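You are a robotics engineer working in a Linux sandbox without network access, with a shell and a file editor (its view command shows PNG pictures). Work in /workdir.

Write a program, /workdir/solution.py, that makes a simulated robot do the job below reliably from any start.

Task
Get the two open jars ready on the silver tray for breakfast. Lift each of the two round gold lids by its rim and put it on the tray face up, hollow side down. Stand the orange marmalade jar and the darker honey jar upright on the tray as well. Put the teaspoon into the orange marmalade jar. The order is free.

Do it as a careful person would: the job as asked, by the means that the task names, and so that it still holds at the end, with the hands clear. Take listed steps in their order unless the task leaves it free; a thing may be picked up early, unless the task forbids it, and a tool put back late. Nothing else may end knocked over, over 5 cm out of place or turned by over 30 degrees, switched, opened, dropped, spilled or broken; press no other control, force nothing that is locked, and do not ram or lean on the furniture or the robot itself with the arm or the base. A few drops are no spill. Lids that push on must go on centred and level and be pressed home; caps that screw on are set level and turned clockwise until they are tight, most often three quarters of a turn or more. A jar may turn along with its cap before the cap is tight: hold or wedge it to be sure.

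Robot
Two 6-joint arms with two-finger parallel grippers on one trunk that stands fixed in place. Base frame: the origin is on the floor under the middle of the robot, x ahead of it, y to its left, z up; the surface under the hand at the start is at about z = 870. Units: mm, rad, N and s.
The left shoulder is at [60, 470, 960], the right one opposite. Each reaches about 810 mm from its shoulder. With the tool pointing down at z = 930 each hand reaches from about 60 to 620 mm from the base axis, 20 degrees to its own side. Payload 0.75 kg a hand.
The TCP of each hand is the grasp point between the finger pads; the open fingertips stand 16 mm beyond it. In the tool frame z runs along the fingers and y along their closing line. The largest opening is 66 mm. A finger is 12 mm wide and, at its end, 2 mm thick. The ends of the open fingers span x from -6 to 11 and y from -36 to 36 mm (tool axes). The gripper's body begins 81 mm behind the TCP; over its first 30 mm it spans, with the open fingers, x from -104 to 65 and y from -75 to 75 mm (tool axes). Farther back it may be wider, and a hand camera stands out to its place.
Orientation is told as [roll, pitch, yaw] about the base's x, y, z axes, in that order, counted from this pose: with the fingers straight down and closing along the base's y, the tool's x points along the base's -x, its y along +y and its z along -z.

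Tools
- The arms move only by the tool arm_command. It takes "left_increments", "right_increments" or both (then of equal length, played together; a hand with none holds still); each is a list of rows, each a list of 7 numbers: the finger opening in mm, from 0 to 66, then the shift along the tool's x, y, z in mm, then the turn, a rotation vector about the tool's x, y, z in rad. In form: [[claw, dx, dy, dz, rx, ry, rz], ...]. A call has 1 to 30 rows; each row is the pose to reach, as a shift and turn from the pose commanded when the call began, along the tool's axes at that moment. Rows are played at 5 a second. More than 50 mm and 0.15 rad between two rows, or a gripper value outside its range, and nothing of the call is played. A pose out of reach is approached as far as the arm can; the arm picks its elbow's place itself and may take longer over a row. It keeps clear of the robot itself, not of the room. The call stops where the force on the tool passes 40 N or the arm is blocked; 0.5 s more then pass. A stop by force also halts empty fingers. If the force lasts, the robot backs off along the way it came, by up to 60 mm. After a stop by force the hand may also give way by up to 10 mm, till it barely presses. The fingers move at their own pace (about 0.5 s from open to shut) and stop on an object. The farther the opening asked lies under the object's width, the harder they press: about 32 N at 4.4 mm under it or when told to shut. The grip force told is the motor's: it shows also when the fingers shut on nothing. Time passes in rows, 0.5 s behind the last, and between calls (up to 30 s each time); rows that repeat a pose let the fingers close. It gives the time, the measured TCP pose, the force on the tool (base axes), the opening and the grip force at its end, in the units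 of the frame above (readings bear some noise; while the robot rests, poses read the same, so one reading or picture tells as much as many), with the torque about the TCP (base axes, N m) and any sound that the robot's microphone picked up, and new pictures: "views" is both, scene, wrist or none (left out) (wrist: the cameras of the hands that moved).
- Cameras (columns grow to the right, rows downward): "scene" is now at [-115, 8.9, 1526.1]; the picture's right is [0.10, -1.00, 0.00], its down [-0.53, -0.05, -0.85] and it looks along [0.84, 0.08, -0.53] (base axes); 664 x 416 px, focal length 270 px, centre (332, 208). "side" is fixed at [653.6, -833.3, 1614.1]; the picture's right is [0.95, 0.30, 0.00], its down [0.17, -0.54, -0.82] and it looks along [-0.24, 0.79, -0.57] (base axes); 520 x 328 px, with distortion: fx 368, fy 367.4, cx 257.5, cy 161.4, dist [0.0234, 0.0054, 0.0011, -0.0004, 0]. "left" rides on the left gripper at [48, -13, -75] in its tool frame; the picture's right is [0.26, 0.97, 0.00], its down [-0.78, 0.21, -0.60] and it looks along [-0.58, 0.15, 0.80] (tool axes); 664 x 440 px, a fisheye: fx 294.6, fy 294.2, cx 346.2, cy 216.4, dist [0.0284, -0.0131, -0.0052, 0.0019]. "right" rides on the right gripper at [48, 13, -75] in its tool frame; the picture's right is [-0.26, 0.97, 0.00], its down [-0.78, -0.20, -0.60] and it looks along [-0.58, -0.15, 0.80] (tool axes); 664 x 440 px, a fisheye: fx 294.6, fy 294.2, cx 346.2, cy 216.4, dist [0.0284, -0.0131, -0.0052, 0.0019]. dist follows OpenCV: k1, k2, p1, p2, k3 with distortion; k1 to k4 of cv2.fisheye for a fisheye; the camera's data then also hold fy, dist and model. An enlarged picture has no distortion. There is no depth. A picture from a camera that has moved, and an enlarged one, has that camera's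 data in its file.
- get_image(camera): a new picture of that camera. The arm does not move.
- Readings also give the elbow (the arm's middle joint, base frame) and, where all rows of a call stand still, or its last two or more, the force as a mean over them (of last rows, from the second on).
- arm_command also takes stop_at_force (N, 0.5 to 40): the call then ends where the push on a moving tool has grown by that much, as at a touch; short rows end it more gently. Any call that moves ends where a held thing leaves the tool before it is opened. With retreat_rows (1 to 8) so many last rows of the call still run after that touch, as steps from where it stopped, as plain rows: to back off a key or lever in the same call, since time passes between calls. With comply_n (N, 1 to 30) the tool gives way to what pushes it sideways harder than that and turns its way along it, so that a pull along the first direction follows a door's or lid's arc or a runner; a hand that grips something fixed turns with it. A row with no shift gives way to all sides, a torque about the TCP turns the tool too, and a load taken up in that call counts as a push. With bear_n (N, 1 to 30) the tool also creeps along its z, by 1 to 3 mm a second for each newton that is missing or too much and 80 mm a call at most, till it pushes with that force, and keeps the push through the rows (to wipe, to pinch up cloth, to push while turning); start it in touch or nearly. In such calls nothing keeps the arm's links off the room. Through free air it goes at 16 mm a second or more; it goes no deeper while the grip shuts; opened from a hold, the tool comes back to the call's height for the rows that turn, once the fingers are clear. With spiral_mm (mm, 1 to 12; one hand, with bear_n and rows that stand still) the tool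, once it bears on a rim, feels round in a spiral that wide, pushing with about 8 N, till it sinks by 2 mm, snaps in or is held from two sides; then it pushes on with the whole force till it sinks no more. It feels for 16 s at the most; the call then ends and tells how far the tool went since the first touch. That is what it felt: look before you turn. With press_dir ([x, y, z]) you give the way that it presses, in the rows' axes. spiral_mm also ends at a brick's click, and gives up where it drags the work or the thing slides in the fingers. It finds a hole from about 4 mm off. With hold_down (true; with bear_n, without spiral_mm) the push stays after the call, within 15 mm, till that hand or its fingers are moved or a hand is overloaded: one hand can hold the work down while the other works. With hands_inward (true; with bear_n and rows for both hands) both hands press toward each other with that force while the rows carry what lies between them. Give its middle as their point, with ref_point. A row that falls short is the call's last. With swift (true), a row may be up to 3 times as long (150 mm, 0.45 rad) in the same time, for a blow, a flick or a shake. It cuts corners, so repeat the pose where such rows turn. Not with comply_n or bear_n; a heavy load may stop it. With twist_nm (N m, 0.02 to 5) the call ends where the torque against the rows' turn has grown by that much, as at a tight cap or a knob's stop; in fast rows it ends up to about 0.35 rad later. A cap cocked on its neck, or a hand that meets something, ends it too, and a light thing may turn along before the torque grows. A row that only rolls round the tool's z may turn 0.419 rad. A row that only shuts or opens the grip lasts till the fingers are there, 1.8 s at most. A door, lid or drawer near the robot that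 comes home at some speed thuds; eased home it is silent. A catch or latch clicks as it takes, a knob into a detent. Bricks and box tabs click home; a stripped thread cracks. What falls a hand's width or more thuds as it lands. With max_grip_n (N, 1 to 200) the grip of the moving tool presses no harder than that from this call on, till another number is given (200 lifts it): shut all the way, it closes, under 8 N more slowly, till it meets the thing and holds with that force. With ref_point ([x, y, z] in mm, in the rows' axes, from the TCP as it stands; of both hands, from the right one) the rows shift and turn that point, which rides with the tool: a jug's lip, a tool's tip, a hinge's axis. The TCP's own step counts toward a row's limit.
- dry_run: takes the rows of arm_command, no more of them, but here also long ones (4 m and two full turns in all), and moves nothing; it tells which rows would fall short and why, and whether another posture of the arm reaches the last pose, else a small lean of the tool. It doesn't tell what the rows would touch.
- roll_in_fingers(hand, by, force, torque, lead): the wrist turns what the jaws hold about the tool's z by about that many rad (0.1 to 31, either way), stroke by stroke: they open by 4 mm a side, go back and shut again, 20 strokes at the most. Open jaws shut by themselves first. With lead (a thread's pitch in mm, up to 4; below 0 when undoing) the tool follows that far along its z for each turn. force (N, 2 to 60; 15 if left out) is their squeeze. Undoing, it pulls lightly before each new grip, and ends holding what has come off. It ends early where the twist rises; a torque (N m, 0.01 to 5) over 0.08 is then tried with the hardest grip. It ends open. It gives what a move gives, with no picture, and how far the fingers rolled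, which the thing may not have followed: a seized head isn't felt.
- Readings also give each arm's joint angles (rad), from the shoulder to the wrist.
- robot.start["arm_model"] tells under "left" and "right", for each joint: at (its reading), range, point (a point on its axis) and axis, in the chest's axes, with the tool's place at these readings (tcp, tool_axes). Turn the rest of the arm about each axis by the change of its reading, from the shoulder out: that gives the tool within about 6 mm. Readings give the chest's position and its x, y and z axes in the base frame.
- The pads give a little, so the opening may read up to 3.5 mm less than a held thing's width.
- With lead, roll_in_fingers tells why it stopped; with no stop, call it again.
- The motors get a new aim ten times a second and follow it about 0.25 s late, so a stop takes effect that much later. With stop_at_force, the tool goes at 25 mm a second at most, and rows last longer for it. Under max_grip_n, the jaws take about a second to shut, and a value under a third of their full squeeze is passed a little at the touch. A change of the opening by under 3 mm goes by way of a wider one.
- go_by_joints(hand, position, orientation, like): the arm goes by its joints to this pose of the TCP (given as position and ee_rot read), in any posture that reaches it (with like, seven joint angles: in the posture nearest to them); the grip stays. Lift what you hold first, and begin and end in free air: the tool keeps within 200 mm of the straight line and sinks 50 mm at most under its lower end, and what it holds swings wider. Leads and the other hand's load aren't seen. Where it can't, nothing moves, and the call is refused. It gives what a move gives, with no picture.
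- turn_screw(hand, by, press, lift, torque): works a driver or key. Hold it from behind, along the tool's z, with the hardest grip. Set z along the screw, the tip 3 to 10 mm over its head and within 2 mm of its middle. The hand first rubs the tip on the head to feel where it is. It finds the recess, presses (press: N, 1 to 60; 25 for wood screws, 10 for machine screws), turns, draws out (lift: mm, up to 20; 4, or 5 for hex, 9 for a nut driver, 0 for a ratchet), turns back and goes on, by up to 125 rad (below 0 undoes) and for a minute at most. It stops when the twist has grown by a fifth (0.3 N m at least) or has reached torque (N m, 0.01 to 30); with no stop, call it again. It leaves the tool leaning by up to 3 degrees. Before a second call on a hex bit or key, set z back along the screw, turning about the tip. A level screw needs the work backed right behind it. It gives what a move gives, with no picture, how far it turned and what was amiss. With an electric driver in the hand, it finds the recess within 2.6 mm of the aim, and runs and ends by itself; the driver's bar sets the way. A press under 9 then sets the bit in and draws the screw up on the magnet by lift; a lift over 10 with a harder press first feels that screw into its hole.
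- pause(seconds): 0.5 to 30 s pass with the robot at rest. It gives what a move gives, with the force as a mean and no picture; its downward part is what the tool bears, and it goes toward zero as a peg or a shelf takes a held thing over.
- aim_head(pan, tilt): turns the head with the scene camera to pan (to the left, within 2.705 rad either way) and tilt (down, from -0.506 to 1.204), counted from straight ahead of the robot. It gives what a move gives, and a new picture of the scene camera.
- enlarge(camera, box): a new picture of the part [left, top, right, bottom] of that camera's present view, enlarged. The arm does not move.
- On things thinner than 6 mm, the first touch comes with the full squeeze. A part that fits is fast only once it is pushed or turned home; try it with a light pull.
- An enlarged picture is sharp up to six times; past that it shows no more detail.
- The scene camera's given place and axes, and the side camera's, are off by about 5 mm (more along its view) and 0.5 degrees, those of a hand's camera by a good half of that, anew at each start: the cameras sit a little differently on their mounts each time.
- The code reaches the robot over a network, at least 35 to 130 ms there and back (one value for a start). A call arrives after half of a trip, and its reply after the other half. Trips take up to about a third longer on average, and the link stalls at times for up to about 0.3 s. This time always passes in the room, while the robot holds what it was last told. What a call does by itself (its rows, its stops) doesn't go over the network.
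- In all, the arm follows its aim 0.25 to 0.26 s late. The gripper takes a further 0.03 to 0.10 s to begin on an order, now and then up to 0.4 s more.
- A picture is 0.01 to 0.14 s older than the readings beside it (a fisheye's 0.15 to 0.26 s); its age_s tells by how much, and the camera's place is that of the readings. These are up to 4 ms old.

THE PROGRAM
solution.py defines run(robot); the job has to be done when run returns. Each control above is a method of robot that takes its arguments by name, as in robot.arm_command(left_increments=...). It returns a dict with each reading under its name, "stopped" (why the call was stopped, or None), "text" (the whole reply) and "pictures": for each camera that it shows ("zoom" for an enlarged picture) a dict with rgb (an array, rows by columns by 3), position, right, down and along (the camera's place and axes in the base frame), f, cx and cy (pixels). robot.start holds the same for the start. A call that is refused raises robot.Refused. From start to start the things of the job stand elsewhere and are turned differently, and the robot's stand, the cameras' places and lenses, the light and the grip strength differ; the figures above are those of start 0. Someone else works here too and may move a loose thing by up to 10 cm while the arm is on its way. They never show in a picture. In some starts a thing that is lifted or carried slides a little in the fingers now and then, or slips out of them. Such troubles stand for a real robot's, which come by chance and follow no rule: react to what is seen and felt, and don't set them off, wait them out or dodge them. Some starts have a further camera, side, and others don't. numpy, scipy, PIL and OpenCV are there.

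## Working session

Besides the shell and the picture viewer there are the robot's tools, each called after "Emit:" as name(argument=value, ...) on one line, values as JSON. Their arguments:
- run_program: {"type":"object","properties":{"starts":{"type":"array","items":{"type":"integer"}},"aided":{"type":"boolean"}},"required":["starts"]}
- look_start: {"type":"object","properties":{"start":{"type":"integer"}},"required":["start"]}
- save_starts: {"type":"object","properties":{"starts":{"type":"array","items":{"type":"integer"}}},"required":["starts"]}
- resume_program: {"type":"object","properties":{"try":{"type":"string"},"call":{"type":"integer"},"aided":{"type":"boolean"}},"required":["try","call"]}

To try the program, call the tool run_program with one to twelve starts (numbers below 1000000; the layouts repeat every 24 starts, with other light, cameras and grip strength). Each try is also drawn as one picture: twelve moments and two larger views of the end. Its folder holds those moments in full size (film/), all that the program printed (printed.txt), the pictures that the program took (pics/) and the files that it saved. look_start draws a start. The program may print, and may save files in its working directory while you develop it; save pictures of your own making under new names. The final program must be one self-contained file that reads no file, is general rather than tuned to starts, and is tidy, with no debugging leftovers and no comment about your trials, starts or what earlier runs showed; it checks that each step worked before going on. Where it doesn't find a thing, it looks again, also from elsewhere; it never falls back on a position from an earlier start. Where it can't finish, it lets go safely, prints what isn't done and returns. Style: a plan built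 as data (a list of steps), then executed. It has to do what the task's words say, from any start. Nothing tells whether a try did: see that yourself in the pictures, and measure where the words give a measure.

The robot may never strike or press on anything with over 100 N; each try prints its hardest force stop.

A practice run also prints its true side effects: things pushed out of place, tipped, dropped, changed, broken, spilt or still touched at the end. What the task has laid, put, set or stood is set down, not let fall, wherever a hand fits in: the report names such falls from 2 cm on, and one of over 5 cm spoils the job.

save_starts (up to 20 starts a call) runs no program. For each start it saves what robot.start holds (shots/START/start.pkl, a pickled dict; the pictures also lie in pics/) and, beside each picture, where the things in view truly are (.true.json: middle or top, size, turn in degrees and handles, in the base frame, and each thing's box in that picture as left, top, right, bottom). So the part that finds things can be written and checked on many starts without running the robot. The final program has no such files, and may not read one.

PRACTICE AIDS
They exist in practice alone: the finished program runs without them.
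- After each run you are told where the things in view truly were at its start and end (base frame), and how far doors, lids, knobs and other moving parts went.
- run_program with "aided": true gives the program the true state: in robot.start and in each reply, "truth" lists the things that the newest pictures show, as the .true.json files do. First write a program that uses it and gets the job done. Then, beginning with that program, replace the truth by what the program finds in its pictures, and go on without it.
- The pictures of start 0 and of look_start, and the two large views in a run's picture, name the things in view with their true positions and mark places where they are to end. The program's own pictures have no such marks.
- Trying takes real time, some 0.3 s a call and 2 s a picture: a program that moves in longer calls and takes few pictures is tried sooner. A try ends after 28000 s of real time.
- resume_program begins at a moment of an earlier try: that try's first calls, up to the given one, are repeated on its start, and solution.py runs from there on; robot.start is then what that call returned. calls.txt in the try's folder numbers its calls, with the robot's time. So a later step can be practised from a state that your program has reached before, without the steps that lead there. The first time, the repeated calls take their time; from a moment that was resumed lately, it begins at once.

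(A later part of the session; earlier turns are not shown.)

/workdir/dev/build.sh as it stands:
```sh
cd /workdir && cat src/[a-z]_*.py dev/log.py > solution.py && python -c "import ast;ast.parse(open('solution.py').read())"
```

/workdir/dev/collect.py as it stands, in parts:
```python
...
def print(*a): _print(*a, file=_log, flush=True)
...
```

```bash
cd /workdir && sh dev/build.sh && cat dev/log.py | head -80 && cat dev/dips2.py && cat dev/sum.py
```

```text
# ---------------------------------------------------------------- development logging
import pickle, time, traceback
from PIL import Image
np.set_printoptions(precision=1, suppress=True, linewidth=200)
_log = open('log.txt', 'w')
DEBUG, _STATE, _DATA = [], dict(truth=None, calls=0, t=0, pics=0), []
def say(*a): print('%3d %5.0f' % (_STATE['calls'], _STATE['t']), *a, file=_log, flush=True)
def _draw(v, items, name):
    im = np.clip(v.rgb * 1.2, 0, 255).astype(np.uint8)
    for pts, col in items:
        for u in v.pixels(pts):
            if np.all(np.abs(u) < 5000): cv2.circle(im, (int(u[0] * 16), int(u[1] * 16)), 10, col, -1, cv2.LINE_AA, 4)
    cv2.putText(im, '%d %s' % (_STATE['calls'], name), (8, 22), 0, .7, (255, 255, 0), 2)
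    Image.fromarray(im).save('v%03d.jpg' % _STATE['calls'], quality=88)
def _truth(name, near):
    key = {'first lid': 'lid', 'second lid': 'lid', 'marmalade jar': 'orange marmalade jar', 'tray': 'baking tray'}.get(name, name)
    c = [t for t in _STATE['truth'] or [] if t['name'] == key]
    return min(c, key=lambda t: apart(np.array(t['centre']), near)) if c else None
def _tell(name, near):
    t = _truth(name, near)
    return 'true %s foot %s tilt %s yaw %s' % (t['centre'][:2], t['foot_top_z'], t['tilt'], t['yaw']) if t else ''
def LOG(what, *a):
    if what == 'sight':
        name, view, found, cover, hand, expected = a
        say(' sight', name, 'sup %.2f vis %.2f cov %.2f' % (found.support, found.visible, cover), 'at', found.pose.at, 'moved', found.pose.at - expected.at,
            'tilt', np.degrees(found.pose.axes[:2, 2] @ about_z(bearing(hand.hand, found.pose.at))[:2, :2]), 'mount %.2f' % hand.mount_support, _tell(name, found.pose.at))
        if KINDS[name].glass: pickle.dump(dict(name=name, rgb=cv2.imencode('.png', view.rgb.astype(np.uint8))[1], cam=(view.focal, view.middle, view.dist), view=(view.pose.at, view.pose.axes), tool=(hand.pose.at, hand.pose.axes), expected=(expected.at, expected.axes), found=(found.pose.at, found.pose.axes), support=found.support), open('s%03d.pkl' % _STATE['calls'], 'wb'))
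        _draw(view, [(KINDS[name].shape.outline(found.pose, view.pose.at)[0], (0, 255, 0))], name)
    elif what == 'spoon':
        view, pose, score, hand, expected = a
        say(' spoon', '%.2f' % score, pose.at, 'moved', pose.at - expected.at, 'yaw %.1f' % np.degrees(heading(pose.axes[:, 0])), _tell(SPOON, pose.at))
        _draw(view, [(pose.place(SPOON_PATTERN[0][SPOON_PATTERN[1] < 0]), (0, 255, 0))], 'spoon')
    elif what == 'pair':
        empty, view, hand, held, score = a
        pickle.dump(dict(a=empty.rgb.astype(np.uint8), b=view.rgb.astype(np.uint8), cam=(view.focal, view.middle, view.dist), pa=(empty.pose.at, empty.pose.axes), pb=(view.pose.at, view.pose.axes), tool=(hand.pose.at, hand.pose.axes), hand=hand.hand, truth=dict(_STATE.get('all', {}))), open('p%03d.pkl' % _STATE['calls'], 'wb'))
        _draw(view, [(hand.pose.times(held).place(SPOON_PATTERN[0][SPOON_PATTERN[1] < 0]), (0, 255, 0))], 'pair'); say('  pair %.2f tilt %.0f' % (score, np.degrees(np.arcsin(-hand.pose.times(held).axes[2, 0]))), held.place(_STATE['step'].pinch * AHEAD), _tell(SPOON, hand.pose.at))
    elif what == 'below':
        view, surface, share, area = a
        say('  below %.2f area %d' % (share, area)); _draw(view, [(surface, (0, 255, 0))], 'below %.2f' % share)
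    elif what == 'at':
        tag, hand, goal = a
        if 'gripped' in tag: _STATE['gripped'] = True
        say(' ', tag, 'err', (hand.pose.at - goal.at) @ about_z(bearing(hand.hand, goal.at)), 'deg', np.degrees(turn_of(hand.pose.axes @ goal.axes.T) @ about_z(bearing(hand.hand, goal.at))),
            'w %.1f' % hand.width, 'F', np.array(_STATE['reply'][hand.hand + '_contact_force']) @ about_z(bearing(hand.hand, goal.at)), 'q', hand.joints.round(2).tolist())
    elif what == 'look':
        hand, tag = a
        if LOOKS or tag == 'spoon left': _draw(hand.look(), [], tag)
        name = _STATE['step'].name
        say('  look', tag, _tell(name, hand.pose.at))
    elif what == 'scene':
        sc = a[0]; out = []
        for n, p in sc.items():
            t = _truth(n, p.at); out.append('%s %s%s' % (n[:3], p.at[:2].round(), '%s' % (p.at - t['centre'])[:2].round() if t else ''))
        say('scene', *out, *DEBUG); DEBUG.clear()
    elif what == 'step':
        s = _STATE['step'] = a[0]; _STATE['gripped'] = False
        say('STEP', s.name, s.hand, round(np.degrees(s.pitch)), s.skew, s.draw, s.spot if s.spot is not None else s.pinch)
    else:
        say(what, *a)
def _note_truth(truth):
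    _STATE['truth'] = truth; T = _STATE.setdefault('all', {})
    for t in truth:
        if 'size' not in t: continue
        n = t['name']
        if n == 'lid': n = 'lid%d' % (t['size'][0] > 60.5)
        mine = _STATE.get('step') and {'first lid': 'lid', 'second lid': 'lid', MARMALADE_JAR: 'orange marmalade jar'}.get(_STATE['step'].name, _STATE['step'].name) == t['name'] and _STATE.get('gripped')
        if n in T and not mine and (np.linalg.norm(np.subtract(T[n]['centre'], t['centre'])) > 4 or abs(T[n]['tilt'] - t['tilt']) > 4):
            say('MOVED', n, T[n]['centre'], '->', t['centre'], 'yaw', T[n]['yaw'], '->', t['yaw'], 'tilt', t['tilt'])
        T[n] = t
class _Spy:
    def __init__(self, robot): self._robot, self.start, self.Refused = robot, robot.start, robot.Refused
    def __getattr__(self, name):
        def call(**k):
            r = getattr(self._robot, name)(**k)
            _STATE['reply'] = r; _STATE['calls'] += 1; _STATE['t'] = r.get('t', _STATE['t'])
            if r.get('truth'): _note_truth(r['truth'])
            if r.get('stopped'): say('STOPPED', r['stopped'])
            for line in r['text'].split('\n'):
import sys,glob,re,numpy as np
np.set_printoptions(precision=1,suppress=True,sign=' ',linewidth=200)
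X=[]
for r in sorted(sum((glob.glob('/workdir/runs/%s_start*'%a) for a in sys.argv[1:]),[])):
    L=open(r+'/log.txt').read().split('\n'); out=[]; indip=False
    def tr(l):
        m=re.search(r'true \[(\S+), (\S+)\] foot \[(\S+), (\S+)\] tilt (\S+) yaw (\S+)',l); return np.array([float(x) for x in m.groups()]) if m else None
    for l in L:
        if 'STEP' in l: indip='teaspoon' in l; hand=l.split()[4]
        if not indip: continue
        if 'sight marm' in l and tr(l) is not None:
            jar=tr(l); tilt=[float(x) for x in re.search(r'tilt \[(.*?)\]',l)[1].split()]; b=np.arctan2(jar[1]-(470 if hand=='left' else -470),jar[0]-60); R=np.array([[np.cos(b),-np.sin(b)],[np.sin(b),np.cos(b)]])
        if 'pair' in l: out=[]
        if ('pair' in l or 'look dip' in l) and tr(l) is not None: out.append(((tr(l)[:2]-jar[:2])@R)[1])
        if 'dip err' in l: q=eval(re.search(r'q (\[.*\])',l)[1])
    if len(out)==4:
        s=np.sign(q[5]); X.append([s,hand=='left',tilt[1],*(np.array(out)-s*np.sin(0.17)*np.array([70,70,43,20]))])
X=np.array(X); print(len(X))
for k in range(3,7):
    A=np.c_[np.ones(len(X)),X[:,:3]]; c=np.linalg.lstsq(A,X[:,k],rcond=None)[0]
    print('station',k-3,'rms %.1f max %.1f'%(np.sqrt((X[:,k]**2).mean()),np.abs(X[:,k]).max()),'const twist left roll',c,'resid %.1f'%(X[:,k]-A@c).std())
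import sys,glob,re
for r in sorted(glob.glob('/workdir/runs/'+sys.argv[1]+'*'),key=lambda r:int(r.split('start')[1])):
    L=open(r+'/log.txt').read().split('\n')
    steps=[l.split('STEP ')[1].split() for l in L if 'STEP' in l]
    print(r.split('/')[-1],'t',L[-2].split()[1] if L[-2].strip() else '?',' '.join(s[0][:3]+(s[2][0] if s[0]!='teaspoon' else s[1][0]).upper() for s in steps))
    for l in L:
        if re.search('TROUBLE|STOPPED|SOUND|Error|MOVED|NOTE',l): print('    ',l[:int(sys.argv[2]) if len(sys.argv)>2 else 150])
```

Emit:
run_program(starts=[98,100,96,105,106,107,108,109,110,111,112,113])

```text
start 98: the program ran to its end; ended at 402 s after 216 calls; force stops 0; side effects: none; picture: runs/051_start98/film.png
truly, at the start (base frame, mm): lid middle [470.0, 164.0, 877.0], turned 180.0 degrees; baking tray middle [596.0, -141.0, 879.0], turned -3.0 degrees; lid middle [470.0, -356.0, 877.0], turned 180.0 degrees; honey jar middle [666.0, -478.0, 918.0], turned -40.0 degrees; orange marmalade jar middle [724.0, 230.0, 921.0], turned -118.0 degrees; teaspoon middle [316.0, 86.0, 877.0], turned 72.0 degrees
truly, at the end (base frame, mm): lid middle [475.0, -87.0, 881.0], turned 164.0 degrees; baking tray middle [596.0, -141.0, 879.0], turned -3.0 degrees; lid middle [509.0, -155.0, 881.0], turned -161.0 degrees; honey jar middle [620.0, -169.0, 922.0], turned -14.0 degrees; orange marmalade jar middle [570.0, -87.0, 925.0], turned -175.0 degrees; teaspoon middle [580.0, -86.0, 944.0], turned -169.0 degrees; hob power key middle [399.0, -925.0, 874.0], slid to -0.0 (shut 0.0, open 2.0)
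truly, parts that move: hob power key slides from 0 (shut) to 2 (open) mm: -0 at the start, -0 to -0 on the way, -0 at the end; island upper wide drawer slides from 0 (shut) to 430 (open) mm: 0 at the start, 0 to 0 on the way, 0 at the end
Lids and jars are on the tray, the teaspoon is in the marmalade.

start 100: the program ran to its end; ended at 362 s after 201 calls; force stops 0; side effects: none; picture: runs/051_start100/film.png
truly, at the start (base frame, mm): lid middle [470.0, 200.0, 877.0], turned 180.0 degrees; baking tray middle [560.0, -60.0, 879.0], turned -90.0 degrees; lid middle [470.0, -320.0, 877.0], turned 180.0 degrees; honey jar middle [639.0, -460.0, 918.0], turned 69.0 degrees; orange marmalade jar middle [579.0, 256.0, 921.0], turned -62.0 degrees; teaspoon middle [340.0, 93.0, 877.0], turned -159.0 degrees
truly, at the end (base frame, mm): lid middle [506.0, 48.0, 881.0], turned 169.0 degrees; baking tray middle [560.0, -60.0, 879.0], turned -90.0 degrees; lid middle [509.0, -172.0, 881.0], turned -166.0 degrees; honey jar middle [613.0, -174.0, 922.0], turned 98.0 degrees; orange marmalade jar middle [505.0, -43.0, 925.0], turned -90.0 degrees; teaspoon middle [506.0, -56.0, 945.0], turned 157.0 degrees; hob power key middle [399.0, -925.0, 874.0], slid to -0.0 (shut 0.0, open 2.0)
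truly, parts that move: hob power key slides from 0 (shut) to 2 (open) mm: -0 at the start, -0 to -0 on the way, -0 at the end; island upper wide drawer slides from 0 (shut) to 430 (open) mm: 0 at the start, 0 to 0 on the way, 0 at the end
Lids and jars are on the tray, the teaspoon is in the marmalade.

start 96: the program ran to its end; ended at 330 s after 177 calls; force stops 0; side effects: none; picture: runs/051_start96/film.png
truly, at the start (base frame, mm): lid middle [470.0, 356.0, 877.0], turned -180.0 degrees; baking tray middle [560.0, 96.0, 879.0], turned -90.0 degrees; lid middle [470.0, -164.0, 877.0], turned -180.0 degrees; honey jar middle [660.0, -283.0, 918.0], turned -17.0 degrees; orange marmalade jar middle [702.0, 359.0, 921.0], turned 30.0 degrees; teaspoon middle [361.0, 286.0, 877.0], turned -111.0 degrees; hob power key middle [399.0, -775.0, 874.0], slid to -0.0 (shut 0.0, open 2.0)
truly, at the end (base frame, mm): lid middle [526.0, 119.0, 881.0], turned 159.0 degrees; baking tray middle [560.0, 96.0, 879.0], turned -90.0 degrees; lid middle [532.0, 7.0, 881.0], turned -172.0 degrees; honey jar middle [612.0, -29.0, 922.0], turned 4.0 degrees; orange marmalade jar middle [614.0, 181.0, 925.0], turned 13.0 degrees; teaspoon middle [625.0, 188.0, 947.0], turned -119.0 degrees; hob power key middle [399.0, -775.0, 874.0], slid to -0.0 (shut 0.0, open 2.0); hob minus key middle [399.0, -815.0, 874.0], slid to -0.0 (shut 0.0, open 2.0); hob plus key middle [399.0, -855.0, 874.0], slid to -0.0 (shut 0.0, open 2.0); hob one zone key middle [399.0, -915.0, 874.0], slid to -0.0 (shut 0.0, open 2.0)
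truly, parts that move: hob power key slides from 0 (shut) to 2 (open) mm: -0 at the start, -0 to -0 on the way, -0 at the end; hob minus key slides from 0 (shut) to 2 (open) mm: -0 at the start, -0 to -0 on the way, -0 at the end; hob plus key slides from 0 (shut) to 2 (open) mm: -0 at the start, -0 to -0 on the way, -0 at the end; hob one zone key slides from 0 (shut) to 2 (open) mm: -0 at the start, -0 to -0 on the way, -0 at the end; island upper wide drawer slides from 0 (shut) to 430 (open) mm: 0 at the start, 0 to 0 on the way, 0 at the end
Lids and jars are on the tray, the teaspoon is in the marmalade.

start 105: the program ran to its end; ended at 314 s after 164 calls; force stops 0; side effects: none; picture: runs/051_start105/film.png
truly, at the start (base frame, mm): lid middle [470.0, 240.0, 877.0], turned -180.0 degrees; baking tray middle [560.0, -20.0, 879.0], turned -90.0 degrees; lid middle [470.0, -280.0, 877.0], turned -180.0 degrees; honey jar middle [637.0, -335.0, 918.0], turned -61.0 degrees; orange marmalade jar middle [560.0, 316.0, 921.0], turned 70.0 degrees; teaspoon middle [359.0, 206.0, 877.0], turned -91.0 degrees
truly, at the end (base frame, mm): lid middle [530.0, 6.0, 881.0], turned 164.0 degrees; baking tray middle [560.0, -20.0, 879.0], turned -90.0 degrees; lid middle [507.0, -131.0, 881.0], turned -168.0 degrees; honey jar middle [610.0, -130.0, 922.0], turned -43.0 degrees; orange marmalade jar middle [602.0, 88.0, 925.0], turned 49.0 degrees; teaspoon middle [611.0, 84.0, 944.0], turned 165.0 degrees
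truly, parts that move: island upper wide drawer slides from 0 (shut) to 430 (open) mm: 0 at the start, 0 to 0 on the way, 0 at the end
Lids and jars are on the tray, the teaspoon is in the marmalade.

start 106: the program ran to its end; ended at 307 s after 160 calls; force stops 0; side effects: none; picture: runs/051_start106/film.png
truly, at the start (base frame, mm): lid middle [470.0, 355.0, 877.0], turned -180.0 degrees; baking tray middle [571.0, 110.0, 879.0], turned -87.0 degrees; lid middle [470.0, -165.0, 877.0], turned -180.0 degrees; honey jar middle [653.0, -224.0, 918.0], turned 177.0 degrees; orange marmalade jar middle [638.0, 389.0, 921.0], turned -83.0 degrees; teaspoon middle [321.0, 130.0, 877.0], turned 21.0 degrees
truly, at the end (base frame, mm): lid middle [539.0, 133.0, 881.0], turned 162.0 degrees; baking tray middle [571.0, 110.0, 879.0], turned -87.0 degrees; lid middle [523.0, -2.0, 881.0], turned -171.0 degrees; honey jar middle [622.0, 1.0, 922.0], turned -166.0 degrees; orange marmalade jar middle [626.0, 190.0, 925.0], turned -101.0 degrees; teaspoon middle [627.0, 183.0, 944.0], turned 125.0 degrees; hob power key middle [399.0, -875.0, 874.0], slid to -0.0 (shut 0.0, open 2.0); hob minus key middle [399.0, -915.0, 874.0], slid to -0.0 (shut 0.0, open 2.0)
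truly, parts that move: hob power key slides from 0 (shut) to 2 (open) mm: -0 at the start, -0 to -0 on the way, -0 at the end; hob minus key slides from 0 (shut) to 2 (open) mm: -0 at the start, -0 to -0 on the way, -0 at the end; island upper wide drawer slides from 0 (shut) to 430 (open) mm: 0 at the start, 0 to 0 on the way, 0 at the end
Lids and jars are on the tray, the teaspoon is in the marmalade.

start 107: the program ran to its end; ended at 304 s after 163 calls; force stops 0; side effects: none; picture: runs/051_start107/film.png
truly, at the start (base frame, mm): lid middle [470.0, 175.0, 877.0], turned 180.0 degrees; baking tray middle [560.0, -85.0, 879.0], turned -90.0 degrees; lid middle [470.0, -345.0, 877.0], turned 180.0 degrees; honey jar middle [699.0, -341.0, 918.0], turned -30.0 degrees; orange marmalade jar middle [697.0, 243.0, 921.0], turned 43.0 degrees; teaspoon middle [348.0, 69.0, 877.0], turned 50.0 degrees
truly, at the end (base frame, mm): lid middle [506.0, 25.0, 881.0], turned 171.0 degrees; baking tray middle [561.0, -85.0, 879.0], turned -90.0 degrees; lid middle [532.0, -166.0, 881.0], turned -165.0 degrees; honey jar middle [602.0, -98.0, 922.0], turned -11.0 degrees; orange marmalade jar middle [605.0, 29.0, 925.0], turned 24.0 degrees; teaspoon middle [616.0, 26.0, 944.0], turned 112.0 degrees; hob power key middle [399.0, -875.0, 874.0], slid to -0.0 (shut 0.0, open 2.0); hob minus key middle [399.0, -915.0, 874.0], slid to -0.0 (shut 0.0, open 2.0)
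truly, parts that move: hob power key slides from 0 (shut) to 2 (open) mm: -0 at the start, -0 to -0 on the way, -0 at the end; hob minus key slides from 0 (shut) to 2 (open) mm: -0 at the start, -0 to -0 on the way, -0 at the end; island upper wide drawer slides from 0 (shut) to 430 (open) mm: 0 at the start, 0 to 0 on the way, 0 at the end
Lids and jars are on the tray, the teaspoon is in the marmalade.

start 108: the program ran to its end; ended at 335 s after 180 calls; force stops 0; side effects: none; picture: runs/051_start108/film.png
truly, at the start (base frame, mm): lid middle [470.0, -118.0, 877.0], turned 180.0 degrees; baking tray middle [594.0, -372.0, 879.0], turned -1.0 degrees; lid middle [470.0, -638.0, 877.0], turned 180.0 degrees; honey jar middle [704.0, -616.0, 918.0], turned 159.0 degrees; orange marmalade jar middle [695.0, -158.0, 921.0], turned 154.0 degrees; teaspoon middle [286.0, -182.0, 877.0], turned 91.0 degrees
truly, at the end (base frame, mm): lid middle [496.0, -330.0, 881.0], turned 157.0 degrees; baking tray middle [594.0, -372.0, 879.0], turned -1.0 degrees; lid middle [600.0, -396.0, 881.0], turned -150.0 degrees; honey jar middle [471.0, -425.0, 922.0], turned 176.0 degrees; orange marmalade jar middle [702.0, -369.0, 925.0], turned 138.0 degrees; teaspoon middle [710.0, -364.0, 944.0], turned 154.0 degrees
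truly, parts that move: island upper wide drawer slides from 0 (shut) to 430 (open) mm: 0 at the start, 0 to 0 on the way, 0 at the end
Lids and jars are on the tray, the teaspoon is in the marmalade.

start 109: the program ran to its end; ended at 366 s after 194 calls; force stops 0; side effects: none; picture: runs/051_start109/film.png
truly, at the start (base frame, mm): lid middle [520.0, 392.0, 877.0], turned -180.0 degrees; baking tray middle [610.0, 132.0, 879.0], turned -90.0 degrees; lid middle [520.0, -128.0, 877.0], turned -180.0 degrees; honey jar middle [630.0, -176.0, 918.0], turned -96.0 degrees; orange marmalade jar middle [631.0, 509.0, 921.0], turned 145.0 degrees; teaspoon middle [389.0, 226.0, 877.0], turned -112.0 degrees
truly, at the end (base frame, mm): lid middle [581.0, 161.0, 881.0], turned 155.0 degrees; baking tray middle [610.0, 132.0, 879.0], turned -90.0 degrees; lid middle [556.0, 247.0, 881.0], turned -132.0 degrees; honey jar middle [560.0, 23.0, 922.0], turned -79.0 degrees; orange marmalade jar middle [673.0, 217.0, 925.0], turned 119.0 degrees; teaspoon middle [678.0, 219.0, 943.0], turned -168.0 degrees
truly, parts that move: island upper wide drawer slides from 0 (shut) to 430 (open) mm: 0 at the start, 0 to 0 on the way, 0 at the end
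Lids and jars are on the tray, the teaspoon is in the marmalade.

start 110: the program ran to its end; ended at 312 s after 171 calls; force stops 0; side effects: none; picture: runs/051_start110/film.png
truly, at the start (base frame, mm): lid middle [470.0, 342.0, 877.0], turned -180.0 degrees; baking tray middle [560.0, 82.0, 879.0], turned -90.0 degrees; lid middle [470.0, -178.0, 877.0], turned -180.0 degrees; honey jar middle [656.0, -287.0, 918.0], turned 75.0 degrees; orange marmalade jar middle [688.0, 419.0, 921.0], turned -5.0 degrees; teaspoon middle [324.0, 110.0, 877.0], turned -96.0 degrees
truly, at the end (base frame, mm): lid middle [537.0, 109.0, 881.0], turned 160.0 degrees; baking tray middle [560.0, 82.0, 879.0], turned -90.0 degrees; lid middle [510.0, -26.0, 881.0], turned -172.0 degrees; honey jar middle [600.0, -34.0, 922.0], turned 97.0 degrees; orange marmalade jar middle [628.0, 162.0, 925.0], turned -28.0 degrees; teaspoon middle [636.0, 161.0, 944.0], turned 177.0 degrees; hob power key middle [399.0, -875.0, 874.0], slid to -0.0 (shut 0.0, open 2.0); hob minus key middle [399.0, -915.0, 874.0], slid to -0.0 (shut 0.0, open 2.0)
truly, parts that move: hob power key slides from 0 (shut) to 2 (open) mm: -0 at the start, -0 to -0 on the way, -0 at the end; hob minus key slides from 0 (shut) to 2 (open) mm: -0 at the start, -0 to -0 on the way, -0 at the end; island upper wide drawer slides from 0 (shut) to 430 (open) mm: 0 at the start, 0 to 0 on the way, 0 at the end
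Lids and jars are on the tray, the teaspoon is in the marmalade.

start 111: the program ran to its end; ended at 512 s after 262 calls; force stops 0; side effects: none; picture: runs/051_start111/film.png
truly, at the start (base frame, mm): lid middle [470.0, 477.0, 877.0], turned -180.0 degrees; baking tray middle [560.0, 217.0, 879.0], turned -90.0 degrees; lid middle [470.0, -43.0, 877.0], turned -180.0 degrees; honey jar middle [601.0, -125.0, 918.0], turned -55.0 degrees; orange marmalade jar middle [689.0, 482.0, 921.0], turned -39.0 degrees; teaspoon middle [339.0, 337.0, 877.0], turned 58.0 degrees
truly, at the end (base frame, mm): lid middle [535.0, 247.0, 881.0], turned 154.0 degrees; baking tray middle [560.0, 217.0, 879.0], turned -90.0 degrees; lid middle [536.0, 105.0, 881.0], turned -166.0 degrees; honey jar middle [622.0, 157.0, 922.0], turned -5.0 degrees; orange marmalade jar middle [504.0, 333.0, 925.0], turned -62.0 degrees; teaspoon middle [716.0, 289.0, 885.0], turned 9.0 degrees; hob power key middle [399.0, -875.0, 874.0], slid to -0.0 (shut 0.0, open 2.0); hob minus key middle [399.0, -915.0, 874.0], slid to -0.0 (shut 0.0, open 2.0)
truly, parts that move: hob power key slides from 0 (shut) to 2 (open) mm: -0 at the start, -0 to -0 on the way, -0 at the end; hob minus key slides from 0 (shut) to 2 (open) mm: -0 at the start, -0 to -0 on the way, -0 at the end; island upper wide drawer slides from 0 (shut) to 430 (open) mm: 0 at the start, 0 to 0 on the way, 0 at the end
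Not done: teaspoon (not found)

start 112: the program ran to its end; ended at 371 s after 201 calls; force stops 0; side effects: none; picture: runs/051_start112/film.png
truly, at the start (base frame, mm): lid middle [520.0, 405.0, 877.0], turned -180.0 degrees; baking tray middle [610.0, 145.0, 879.0], turned -90.0 degrees; lid middle [520.0, -115.0, 877.0], turned -180.0 degrees; honey jar middle [719.0, -130.0, 918.0], turned -118.0 degrees; orange marmalade jar middle [727.0, 416.0, 921.0], turned 5.0 degrees; teaspoon middle [397.0, 328.0, 877.0], turned -106.0 degrees
truly, at the end (base frame, mm): lid middle [638.0, 256.0, 881.0], turned 166.0 degrees; baking tray middle [610.0, 145.0, 879.0], turned -90.0 degrees; lid middle [555.0, 245.0, 881.0], turned -135.0 degrees; honey jar middle [560.0, 36.0, 922.0], turned -98.0 degrees; orange marmalade jar middle [649.0, 148.0, 925.0], turned -19.0 degrees; teaspoon middle [657.0, 158.0, 946.0], turned -146.0 degrees; hob power key middle [449.0, -825.0, 874.0], slid to -0.0 (shut 0.0, open 2.0); hob minus key middle [449.0, -865.0, 874.0], slid to -0.0 (shut 0.0, open 2.0); hob plus key middle [449.0, -905.0, 874.0], slid to -0.0 (shut 0.0, open 2.0)
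truly, parts that move: hob minus key slides from 0 (shut) to 2 (open) mm: -0 at the start, -0 to -0 on the way, -0 at the end; hob power key slides from 0 (shut) to 2 (open) mm: -0 at the start, -0 to -0 on the way, -0 at the end; hob plus key slides from 0 (shut) to 2 (open) mm: -0 at the start, -0 to -0 on the way, -0 at the end; island upper wide drawer slides from 0 (shut) to 430 (open) mm: 0 at the start, 0 to 0 on the way, 0 at the end
Lids and jars are on the tray, the teaspoon is in the marmalade.

start 113: the program ran to its end; ended at 312 s after 165 calls; force stops 0; side effects: none; picture: runs/051_start113/film.png
truly, at the start (base frame, mm): lid middle [470.0, 158.0, 877.0], turned 180.0 degrees; baking tray middle [569.0, -108.0, 879.0], turned 88.0 degrees; lid middle [470.0, -362.0, 877.0], turned 180.0 degrees; honey jar middle [650.0, -368.0, 918.0], turned 165.0 degrees; orange marmalade jar middle [645.0, 266.0, 921.0], turned 33.0 degrees; teaspoon middle [332.0, -14.0, 877.0], turned 24.0 degrees
truly, at the end (base frame, mm): lid middle [518.0, 3.0, 881.0], turned 172.0 degrees; baking tray middle [569.0, -108.0, 879.0], turned 88.0 degrees; lid middle [509.0, -218.0, 881.0], turned -166.0 degrees; honey jar middle [611.0, -222.0, 922.0], turned -179.0 degrees; orange marmalade jar middle [515.0, -100.0, 925.0], turned 1.0 degrees; teaspoon middle [521.0, -92.0, 944.0], turned -122.0 degrees
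truly, parts that move: island upper wide drawer slides from 0 (shut) to 430 (open) mm: 0 at the start, 0 to 0 on the way, 0 at the end
Lids and jars are on the tray, the teaspoon is in the marmalade.
```

```bash
cd /workdir && python dev/sum.py 051 170; sed -n '/STEP teaspoon/,$p' runs/051_start111/log.txt | cut -c1-220
```

```text
051_start96 t 330 firR secL marL honR teaL
051_start98 t 402 firR secL honR marL marR teaR
051_start100 t 362 honR secL marL firR teaL teaL
     152   267 STOPPED stopped in row 7 (left hand): the held thing left the tool; the commanded pose is now the measured one
     156   274 TROUBLE the left arm was stopped: stopped in row 7 (left hand): the held thing left the tool; the commanded pose is now the measured one
051_start105 t 314 honR secL marL firR teaL
051_start106 t 306 firR secL marL honR teaL
051_start107 t 303 firR secL marL honR teaL
051_start108 t 335 marR secR firR honR teaR
051_start109 t 366 honR firL marL secR secL teaL
051_start110 t 312 firR secL marL honR teaL
051_start111 t 512 secL firL marL honR honL teaL teaL marL
     172   316 TROUBLE the left hand does not see the teaspoon where it was
     200   373 STOPPED stopped in row 26 (left hand): the held thing left the tool; the commanded pose is now the measured one
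     204   380 TROUBLE the left arm was stopped: stopped in row 26 (left hand): the held thing left the tool; the commanded pose is now the measured one
     240   467 NOTE missing ['teaspoon']
     243   474 NOTE missing ['teaspoon']
     246   479 NOTE missing ['teaspoon']
     254   494 NOTE missing ['teaspoon']
     254   494 NOTE missing ['teaspoon']
     254   494 NOTE missing ['teaspoon']
     262   512 NOTE missing ['teaspoon']
     262   512 NOTE missing ['teaspoon']
     262   512 NOTE missing ['teaspoon']
051_start112 t 371 marL honR secL firR firL teaL
051_start113 t 312 honR secL firR marL teaR
157   284 STEP teaspoon left 0 0.0 0.0 -51
160   296  sight marmalade jar sup 1.00 vis 1.00 cov 0.78 at [612.1 325.3 878.6] moved [-5.3  1.8  8.6] tilt [ 0.6 -0.6] mount 1.00 
162   298  sight marmalade jar sup 0.99 vis 1.00 cov 0.77 at [612.5 326.4 879.9] moved [0.4 1.  1.3] tilt [ 0.4 -0.9] mount 1.00 
167   308  spoon 0.78 [341.  338.5 870. ] moved [-2. -2.  0.] yaw 57.6 
169   310  spoon 0.00 [328.  325.5 860. ] moved [-13. -13. -10.] yaw 48.1 
172   316   look spoon left 
172   316 TROUBLE the left hand does not see the teaspoon where it was
177   323 scene tra [562. 222.] mar [617. 324.] hon [628. 160.] sec [543. 109.] fir [542. 251.] tea [372. 270.] cup [852. 265.] 0.95 /0.62/1.0 0.61 /0.69/1.0 0.48 /0.73/1.0 0.93 /1.00/1.0 0.9 /1.00/1.0 0.43 0.77/0.00/0.7
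177   323 STEP teaspoon left 0 0.0 0.0 -51
180   337  sight marmalade jar sup 0.87 vis 1.00 cov 0.79 at [613.4 326.3 879. ] moved [-3.9  2.7  9. ] tilt [-0.6 -1.3] mount 1.00 
182   339  sight marmalade jar sup 0.76 vis 1.00 cov 0.75 at [614.  325.6 879.6] moved [ 0.6 -0.6  0.5] tilt [-1.  -1.3] mount 1.00 
187   349  spoon 0.71 [372. 269. 868.] moved [ 0. -1. -2.] yaw 52.4 
189   351  spoon 0.71 [372. 269. 866.] moved [ 0.  0. -2.] yaw 52.4 
195   360   touch [  1.4  -3.5  -6.8 -10.3 -10.3 -10.3]
197   362   spoon gripped err [ 2.2 -0.3  4.5] deg [ 0.  -0.8  0.2] w 7.9 F [-7.9  0.3  0.2] q [-0.7, 0.19, 1.94, -0.0, 1.0, -1.62]
198   364   look spoon lifted 
200   373 STOPPED stopped in row 26 (left hand): the held thing left the tool; the commanded pose is now the measured one
204   380   look spoon left 
204   380 TROUBLE the left arm was stopped: stopped in row 26 (left hand): the held thing left the tool; the commanded pose is now the measured one
210   391 scene tra [562. 222.] mar [617. 324.] hon [629. 160.] sec [543. 109.] fir [542. 251.] tea [709. 292.] cup [852. 265.] 0.95 /0.62/1.0 0.63 /0.71/1.0 0.61 /0.66/1.0 0.93 /1.00/1.0 0.9 /1.00/1.0 0.45 0.42/0.00/0.5
210   391 STEP marmalade jar left 45 0.0 0 [506. 334. 870.]
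213   427  sight marmalade jar sup 0.71 vis 0.93 cov 0.58 at [610.6 321.3 875. ] moved [-6.6 -2.5  5. ] tilt [-1.1 -1.7] mount 1.00 
215   429  sight marmalade jar sup 0.77 vis 0.75 cov 0.56 at [610.6 321.1 875.1] moved [ 0.  -0.2  0.1] tilt [-1.  -1.7] mount 1.00 
217   430  sight marmalade jar sup 0.88 vis 0.63 cov 0.58 at [611.1 321.5 874.7] moved [ 0.5  0.4 -0.4] tilt [-0.8 -1.9] mount 1.00 
218   433   grasp err [-0.7  0.6 -0.1] deg [ 0.1 -0.2  0.1] w 65.8 F [-13.9   1.    0.4] q [-0.27, 0.29, 1.67, -0.0, 0.38, 0.05]
220   436   gripped err [-0.3  0.3  0.3] deg [ 0.  -0.4 -0.2] w 56.0 F [ 7.  -0.7  2.7] q [-0.27, 0.29, 1.67, 0.0, 0.38, 0.05]
222   440   lifted err [ 0.2 -0.5  0.7] deg [ 0.  -0.4 -0.1] w 53.3 F [-10.2  -0.7 -11.7] q [-0.27, 0.29, 1.53, 0.0, 0.52, 0.05]
222   440   look lifted 
223   443   carried err [ 1.8  0.1 -0.3] deg [ 0.  -0.2 -0. ] w 53.3 F [18.1  1.3 -3.8] q [-0.31, -0.04, 1.97, -0.0, 0.41, 0.05]
223   443   look carried 
230   453   touch [  2.6  -2.4  -6.7 -10.3 -12.7 -12.9 -13.1]
231   454   down err [-15.4   3.8  -1. ] deg [-0.3 -2.2  0.4] w 53.4 F [2.8 1.2 2.8] q [-0.3, -0.04, 2.13, 0.01, 0.22, 0.05]
231   454   look down 
240   467 NOTE missing ['teaspoon']
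243   474 NOTE missing ['teaspoon']
246   479 NOTE missing ['teaspoon']
254   494 NOTE missing ['teaspoon']
254   494 NOTE missing ['teaspoon']
254   494 NOTE missing ['teaspoon']
262   512 NOTE missing ['teaspoon']
262   512 NOTE missing ['teaspoon']
262   512 NOTE missing ['teaspoon']
262   512 scene tra [564. 222.] mar [510. 337.] hon [629. 160.] sec [543. 109.] fir [541. 251.] cup [852. 265.] 0.95 /0.62/1.0 0.66 /0.77/1.0 0.62 /0.67/1.0 0.93 /1.00/1.0 0.91 /1.00/1.0 0.43 0.42/0.00/0.52 0.47/0.93/0.0
```

View /workdir/runs/051_start111/film.png

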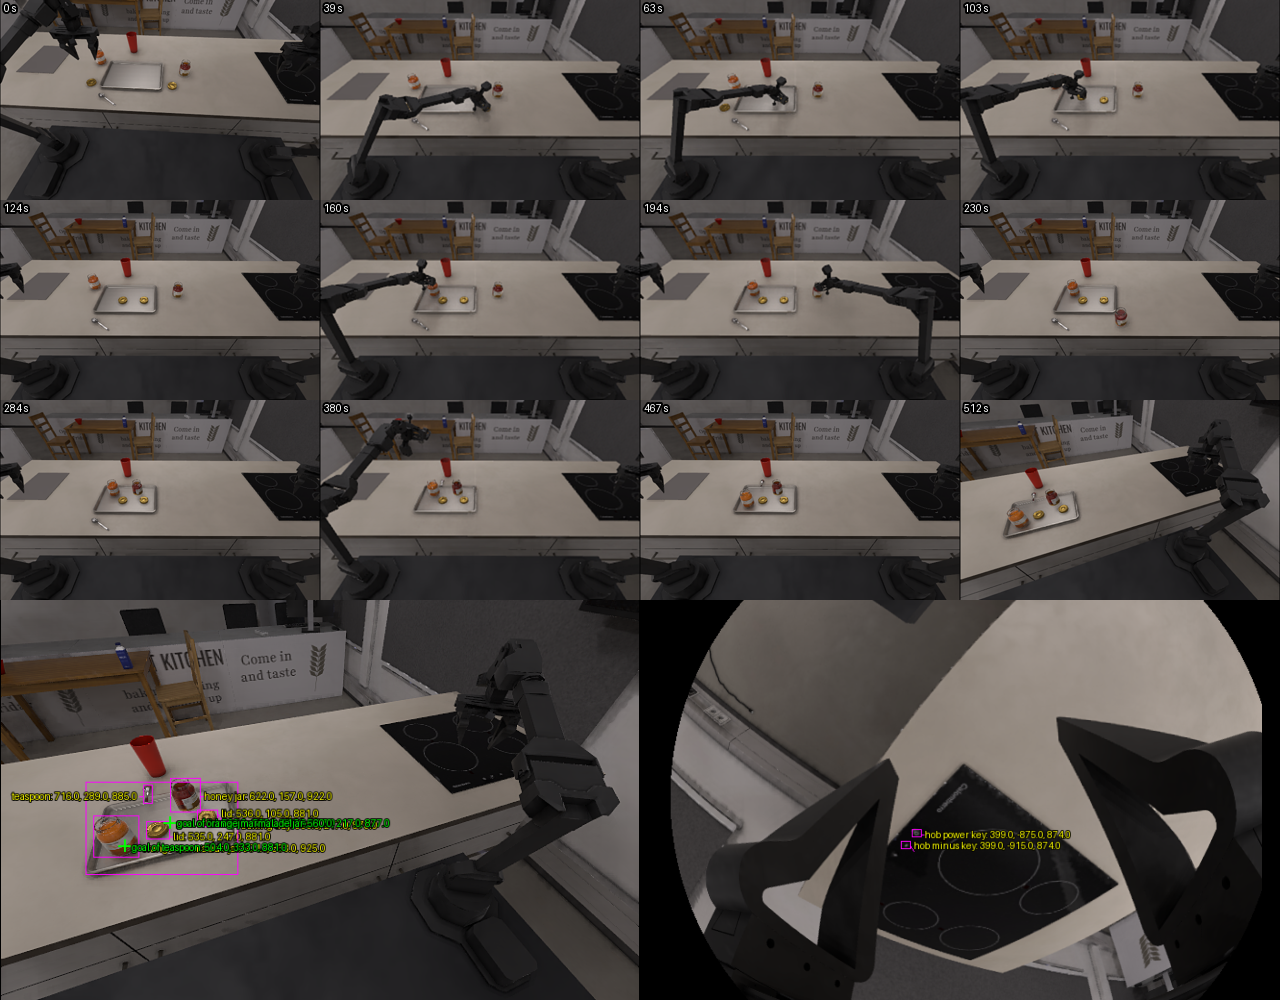

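```bash
cd /workdir && grep -E '^(210|262).*scene' runs/051_start111/log.txt | cut -c1-900; ls runs/051_start111 | tr '\n' ' '; sed -n 80,140p dev/log.py; cat dev/slips.py; python dev/slips.py | tail -40
```

```text
210   391 scene tra [562. 222.] mar [617. 324.] hon [629. 160.] sec [543. 109.] fir [542. 251.] tea [709. 292.] cup [852. 265.] 0.95 /0.62/1.0 0.63 /0.71/1.0 0.61 /0.66/1.0 0.93 /1.00/1.0 0.9 /1.00/1.0 0.45 0.42/0.00/0.52 0.47/0.93/0.00 0.31/0.00/0.59 H0.25 F0.39
262   512 scene tra [564. 222.] mar [510. 337.] hon [629. 160.] sec [543. 109.] fir [541. 251.] cup [852. 265.] 0.95 /0.62/1.0 0.66 /0.77/1.0 0.62 /0.67/1.0 0.93 /1.00/1.0 0.91 /1.00/1.0 0.43 0.42/0.00/0.52 0.47/0.93/0.00 0.31/0.00/0.59 H0.21 F0.36 0.97 /0.57/1.0 0.66 /0.75/1.0 0.63 /0.69/1.0 0.92 /1.00/1.0 0.9 /1.00/1.0 0.47 0.95 /0.62/1.0 0.64 /0.74/1.0 0.64 /0.68/1.0 0.94 /1.00/1.0 0.91 /1.00/1.0 0.45 0.44/0.96/0.01 0.42/0.00/0.55 0.44/0.00/0.59 0.55/0.94/0.04 0.96 /0.47/1.0 0.24 0.2 0.46 0.46 0.39 0.32/0.94/0.04 0.22/0.00/0.54 0.47/0.85/0.13 0.26/0.00/0.55 0.21/0.93/0.00 0.43/0.20/0.06 0.99 /0.59/1.0 0.71 /0.67/1.0 0.49 /0.60/1.0 1.0 /1.00/0.8 0.84 /0.63/1.0 0.35 0.85/0.12/0.00 0.76/0.98/0.05 0.33/0.98/0.00 0.39/0.94/0.09 0.33/0.84/0.10 0.27/0.96/0.00 0.23/0.97/0.00 0.28/0.96/0.00 0.49 0.24 0.56 /0.67/1.0 0.98 /1.00/1.0 0.96 /1.00/1.0 0.38 0.76/0.12/0.04 0.68/0.41/0.00 0.39/0.99/0.29
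calls.txt film film.png h007.pkl h007.png h037.pkl h037.png h066.pkl h066.png h095.pkl h095.png h127.pkl h127.png h157.pkl h157.png h177.pkl h177.png h210.pkl h210.png h240.pkl h240.png h243.pkl h243.png h246.pkl h246.png joints.txt log.txt pics printed.txt s069.pkl s071.pkl s073.pkl s098.pkl s100.pkl s102.pkl s104.pkl s130.pkl s132.pkl s134.pkl s160.pkl s162.pkl s180.pkl s182.pkl s213.pkl s215.pkl s217.pkl solution.py v010.jpg v012.jpg v014.jpg v040.jpg v042.jpg v044.jpg v069.jpg v071.jpg v073.jpg v098.jpg v100.jpg v102.jpg v104.jpg v130.jpg v132.jpg v134.jpg v160.jpg v162.jpg v167.jpg v169.jpg v172.jpg v180.jpg v182.jpg v187.jpg v189.jpg v204.jpg v213.jpg v215.jpg v217.jpg             for line in r['text'].split('\n'):
                if 'sound' in line or 'heard' in line: say('SOUND', line)
            return r
        return call
_play = Arm.play
_joints = open('joints.txt', 'w')
def _logged_play(self, aims, **options):
    try: _play(self, aims, **options)
    finally:
        f = lambda v: ' '.join('%5d' % round(x * 1000) for x in v)
        print(_STATE['calls'], self.hand[0], 'n%2d' % len(aims), 'q', f(self.joints), '| lag', f(self.joints - joints_for(self.hand, aims[-1])), '| z %.1f' % self.pose.at[2], 'F', np.array(_STATE['reply'][self.hand + '_contact_force']) @ about_z(self.joints[0]), file=_joints, flush=True)
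Arm.play = _logged_play
_head_view = head_view
def head_view(robot, pan):
    view = _head_view(robot, pan)
    Image.fromarray(view.rgb.astype(np.uint8)).save('h%03d.png' % _STATE['calls'])
    pickle.dump(dict(at=view.pose.at, axes=view.pose.axes, f=view.focal, c=view.middle, truth=dict(_STATE.get('all', {}))), open('h%03d.pkl' % _STATE['calls'], 'wb'))
    return view
_run = run
LOOKS = False
def run(robot):
    if robot.start.get('truth'): _note_truth(robot.start['truth'])
    spy = _Spy(robot)
    if 'left' not in robot.start.get('pictures', {}):
        spy.start = {**robot.start, 'pictures': {h: robot.get_image(camera=h)['pictures'][h] for h in HANDS}}
        _init = Arm.__init__
        def init(self, *a):
            _init(self, *a); self.aim = resting(self.hand, 0.5)
        Arm.__init__ = init
    try: _run(spy)
    except Exception: say(traceback.format_exc()); print(traceback.format_exc()[-300:])
import glob,re,os,sys
n=0; tot={}
for r in sorted(glob.glob('/workdir/runs/0[2-9]*_start*'),key=lambda f:(f.split('/')[-1][:3],int(f.split('start')[1]))):
    if not os.path.exists(r+'/log.txt') or r.split('/')[-1][:3]<(sys.argv[1] if len(sys.argv)>1 else '026'): continue
    L=open(r+'/log.txt').read().split('\n'); step=None; g=None; k=0
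    for i,l in enumerate(L):
        if 'STEP' in l: step=l.split('STEP ')[1][:26]; g=None; told=False
        if 'gripped err' in l and step: g=float(l.split()[1]); w=re.search(r'w (\S+)',l)[1]; k+=1; tot[step[:3]]=tot.get(step[:3],0)+1
        if g and not told and ('left the tool' in l or 'is not in the' in l):
            told=True
            print(r.split('/')[-1].replace('_start',':'),'grip#%d'%k,step,'w',w,'dt %.0f'%(float(l.split()[1])-g),(re.search(r'row \d+',l) or ['check'])[0],'lifted' if any('lifted err' in x for x in L[max(i-3,0):i]) else '')
print(tot)
033:12 grip#4 honey jar right 75 0.0 0 [ w 52.1 dt 4 row 7 
033:21 grip#5 teaspoon left -8 0.0 0.0 N w 7.1 dt 2 row 6 
033:22 grip#2 marmalade jar left 55 0.0  w 54.8 dt 4 row 7 
033:22 grip#4 marmalade jar left 65 0.0  w 55.1 dt 8 row 17 lifted
039:62 grip#4 honey jar right 75 0.0 0 [ w 53.4 dt 7 row 15 lifted
039:69 grip#5 teaspoon left -8 0.0 0.0 N w 1.6 dt 9 check 
039:69 grip#6 teaspoon left -8 0.0 0.0 N w 1.7 dt 9 check 
039:69 grip#7 teaspoon left -8 0.0 0.0 N w 1.2 dt 9 check 
039:69 grip#8 teaspoon left -8 0.0 0.0 N w 1.4 dt 8 check 
040:69 grip#1 teaspoon left -8 0.0 0.0 N w 0.1 dt 9 check 
045:76 grip#5 teaspoon left 0 0.0 0.0 No w 8.0 dt 4 row 11 
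045:77 grip#5 teaspoon right 0 0.0 0.0 N w 8.0 dt 4 row 11 
045:82 grip#4 honey jar right 75 0.0 0 [ w 53.0 dt 4 row 7 
046:76 grip#1 teaspoon left 0 0.0 0.0 No w 7.6 dt 5 row 11 
047:73 grip#4 honey jar right 55 0.0 0 [ w 56.0 dt 4 row 7 
047:77 grip#1 marmalade jar left 65 0.0  w 54.6 dt 12 check 
048:73 grip#1 marmalade jar left 55 0.0  w 56.4 dt 4 row 7 
048:73 grip#3 marmalade jar left 65 0.0  w 54.6 dt 9 row 20 lifted
048:89 grip#4 marmalade jar left 75 0.0  w 54.8 dt 8 row 19 lifted
048:89 grip#5 marmalade jar left 65 0.0  w 53.4 dt 7 row 11 lifted
050:100 grip#2 honey jar right 45 0.0 0 [ w 54.2 dt 8 row 19 lifted
051:100 grip#5 teaspoon left 0 0.0 0.0 -5 w 8.1 dt 2 row 7 
051:111 grip#6 teaspoon left 0 0.0 0.0 -5 w 7.9 dt 11 row 26 
{'hon': 96, 'mar': 103, 'fir': 90, 'sec': 100, 'tea': 96}
```

```bash
cd /workdir && python - <<'E'
from PIL import Image
ims=[Image.open('runs/051_start111/h%03d.png'%k) for k in (157,177,210,240)]
print(ims[0].size)
W=Image.new('RGB',(1200,800))
for i,im in enumerate(ims):
    W.paste(im.crop((400,80,700,280)).resize((600,400),Image.LANCZOS),((i%2)*600,(i//2)*400))
W.save('dev/m.png')
E
sed -n 195,215p runs/051_start111/calls.txt | cut -c1-120; sed -n 228,242p runs/051_start111/calls.txt | cut -c1-120
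```

```text
(1328, 416)
195 359.6 s arm_command
196 360.6 s arm_command
197 362.1 s arm_command
198 364.2 s arm_command
199 367.2 s arm_command
200 373.0 s arm_command
201 374.8 s arm_command
202 377.8 s arm_command
203 380.1 s arm_command
204 380.2 s get_image
205 386.8 s arm_command
206 389.0 s arm_command
207 389.8 s go_by_joints
208 390.9 s aim_head
209 390.9 s enlarge
210 391.0 s enlarge
211 425.0 s arm_command
212 426.8 s arm_command
213 426.9 s get_image
214 428.9 s arm_command
215 429.0 s get_image
228 450.0 s arm_command
229 451.4 s arm_command
230 453.2 s arm_command
231 454.1 s arm_command
232 455.7 s arm_command
233 458.1 s arm_command
234 459.9 s arm_command
235 461.7 s arm_command
236 465.5 s arm_command
237 466.3 s go_by_joints
238 467.4 s aim_head
239 467.4 s enlarge
240 467.5 s enlarge
241 474.1 s aim_head
242 474.1 s enlarge
```

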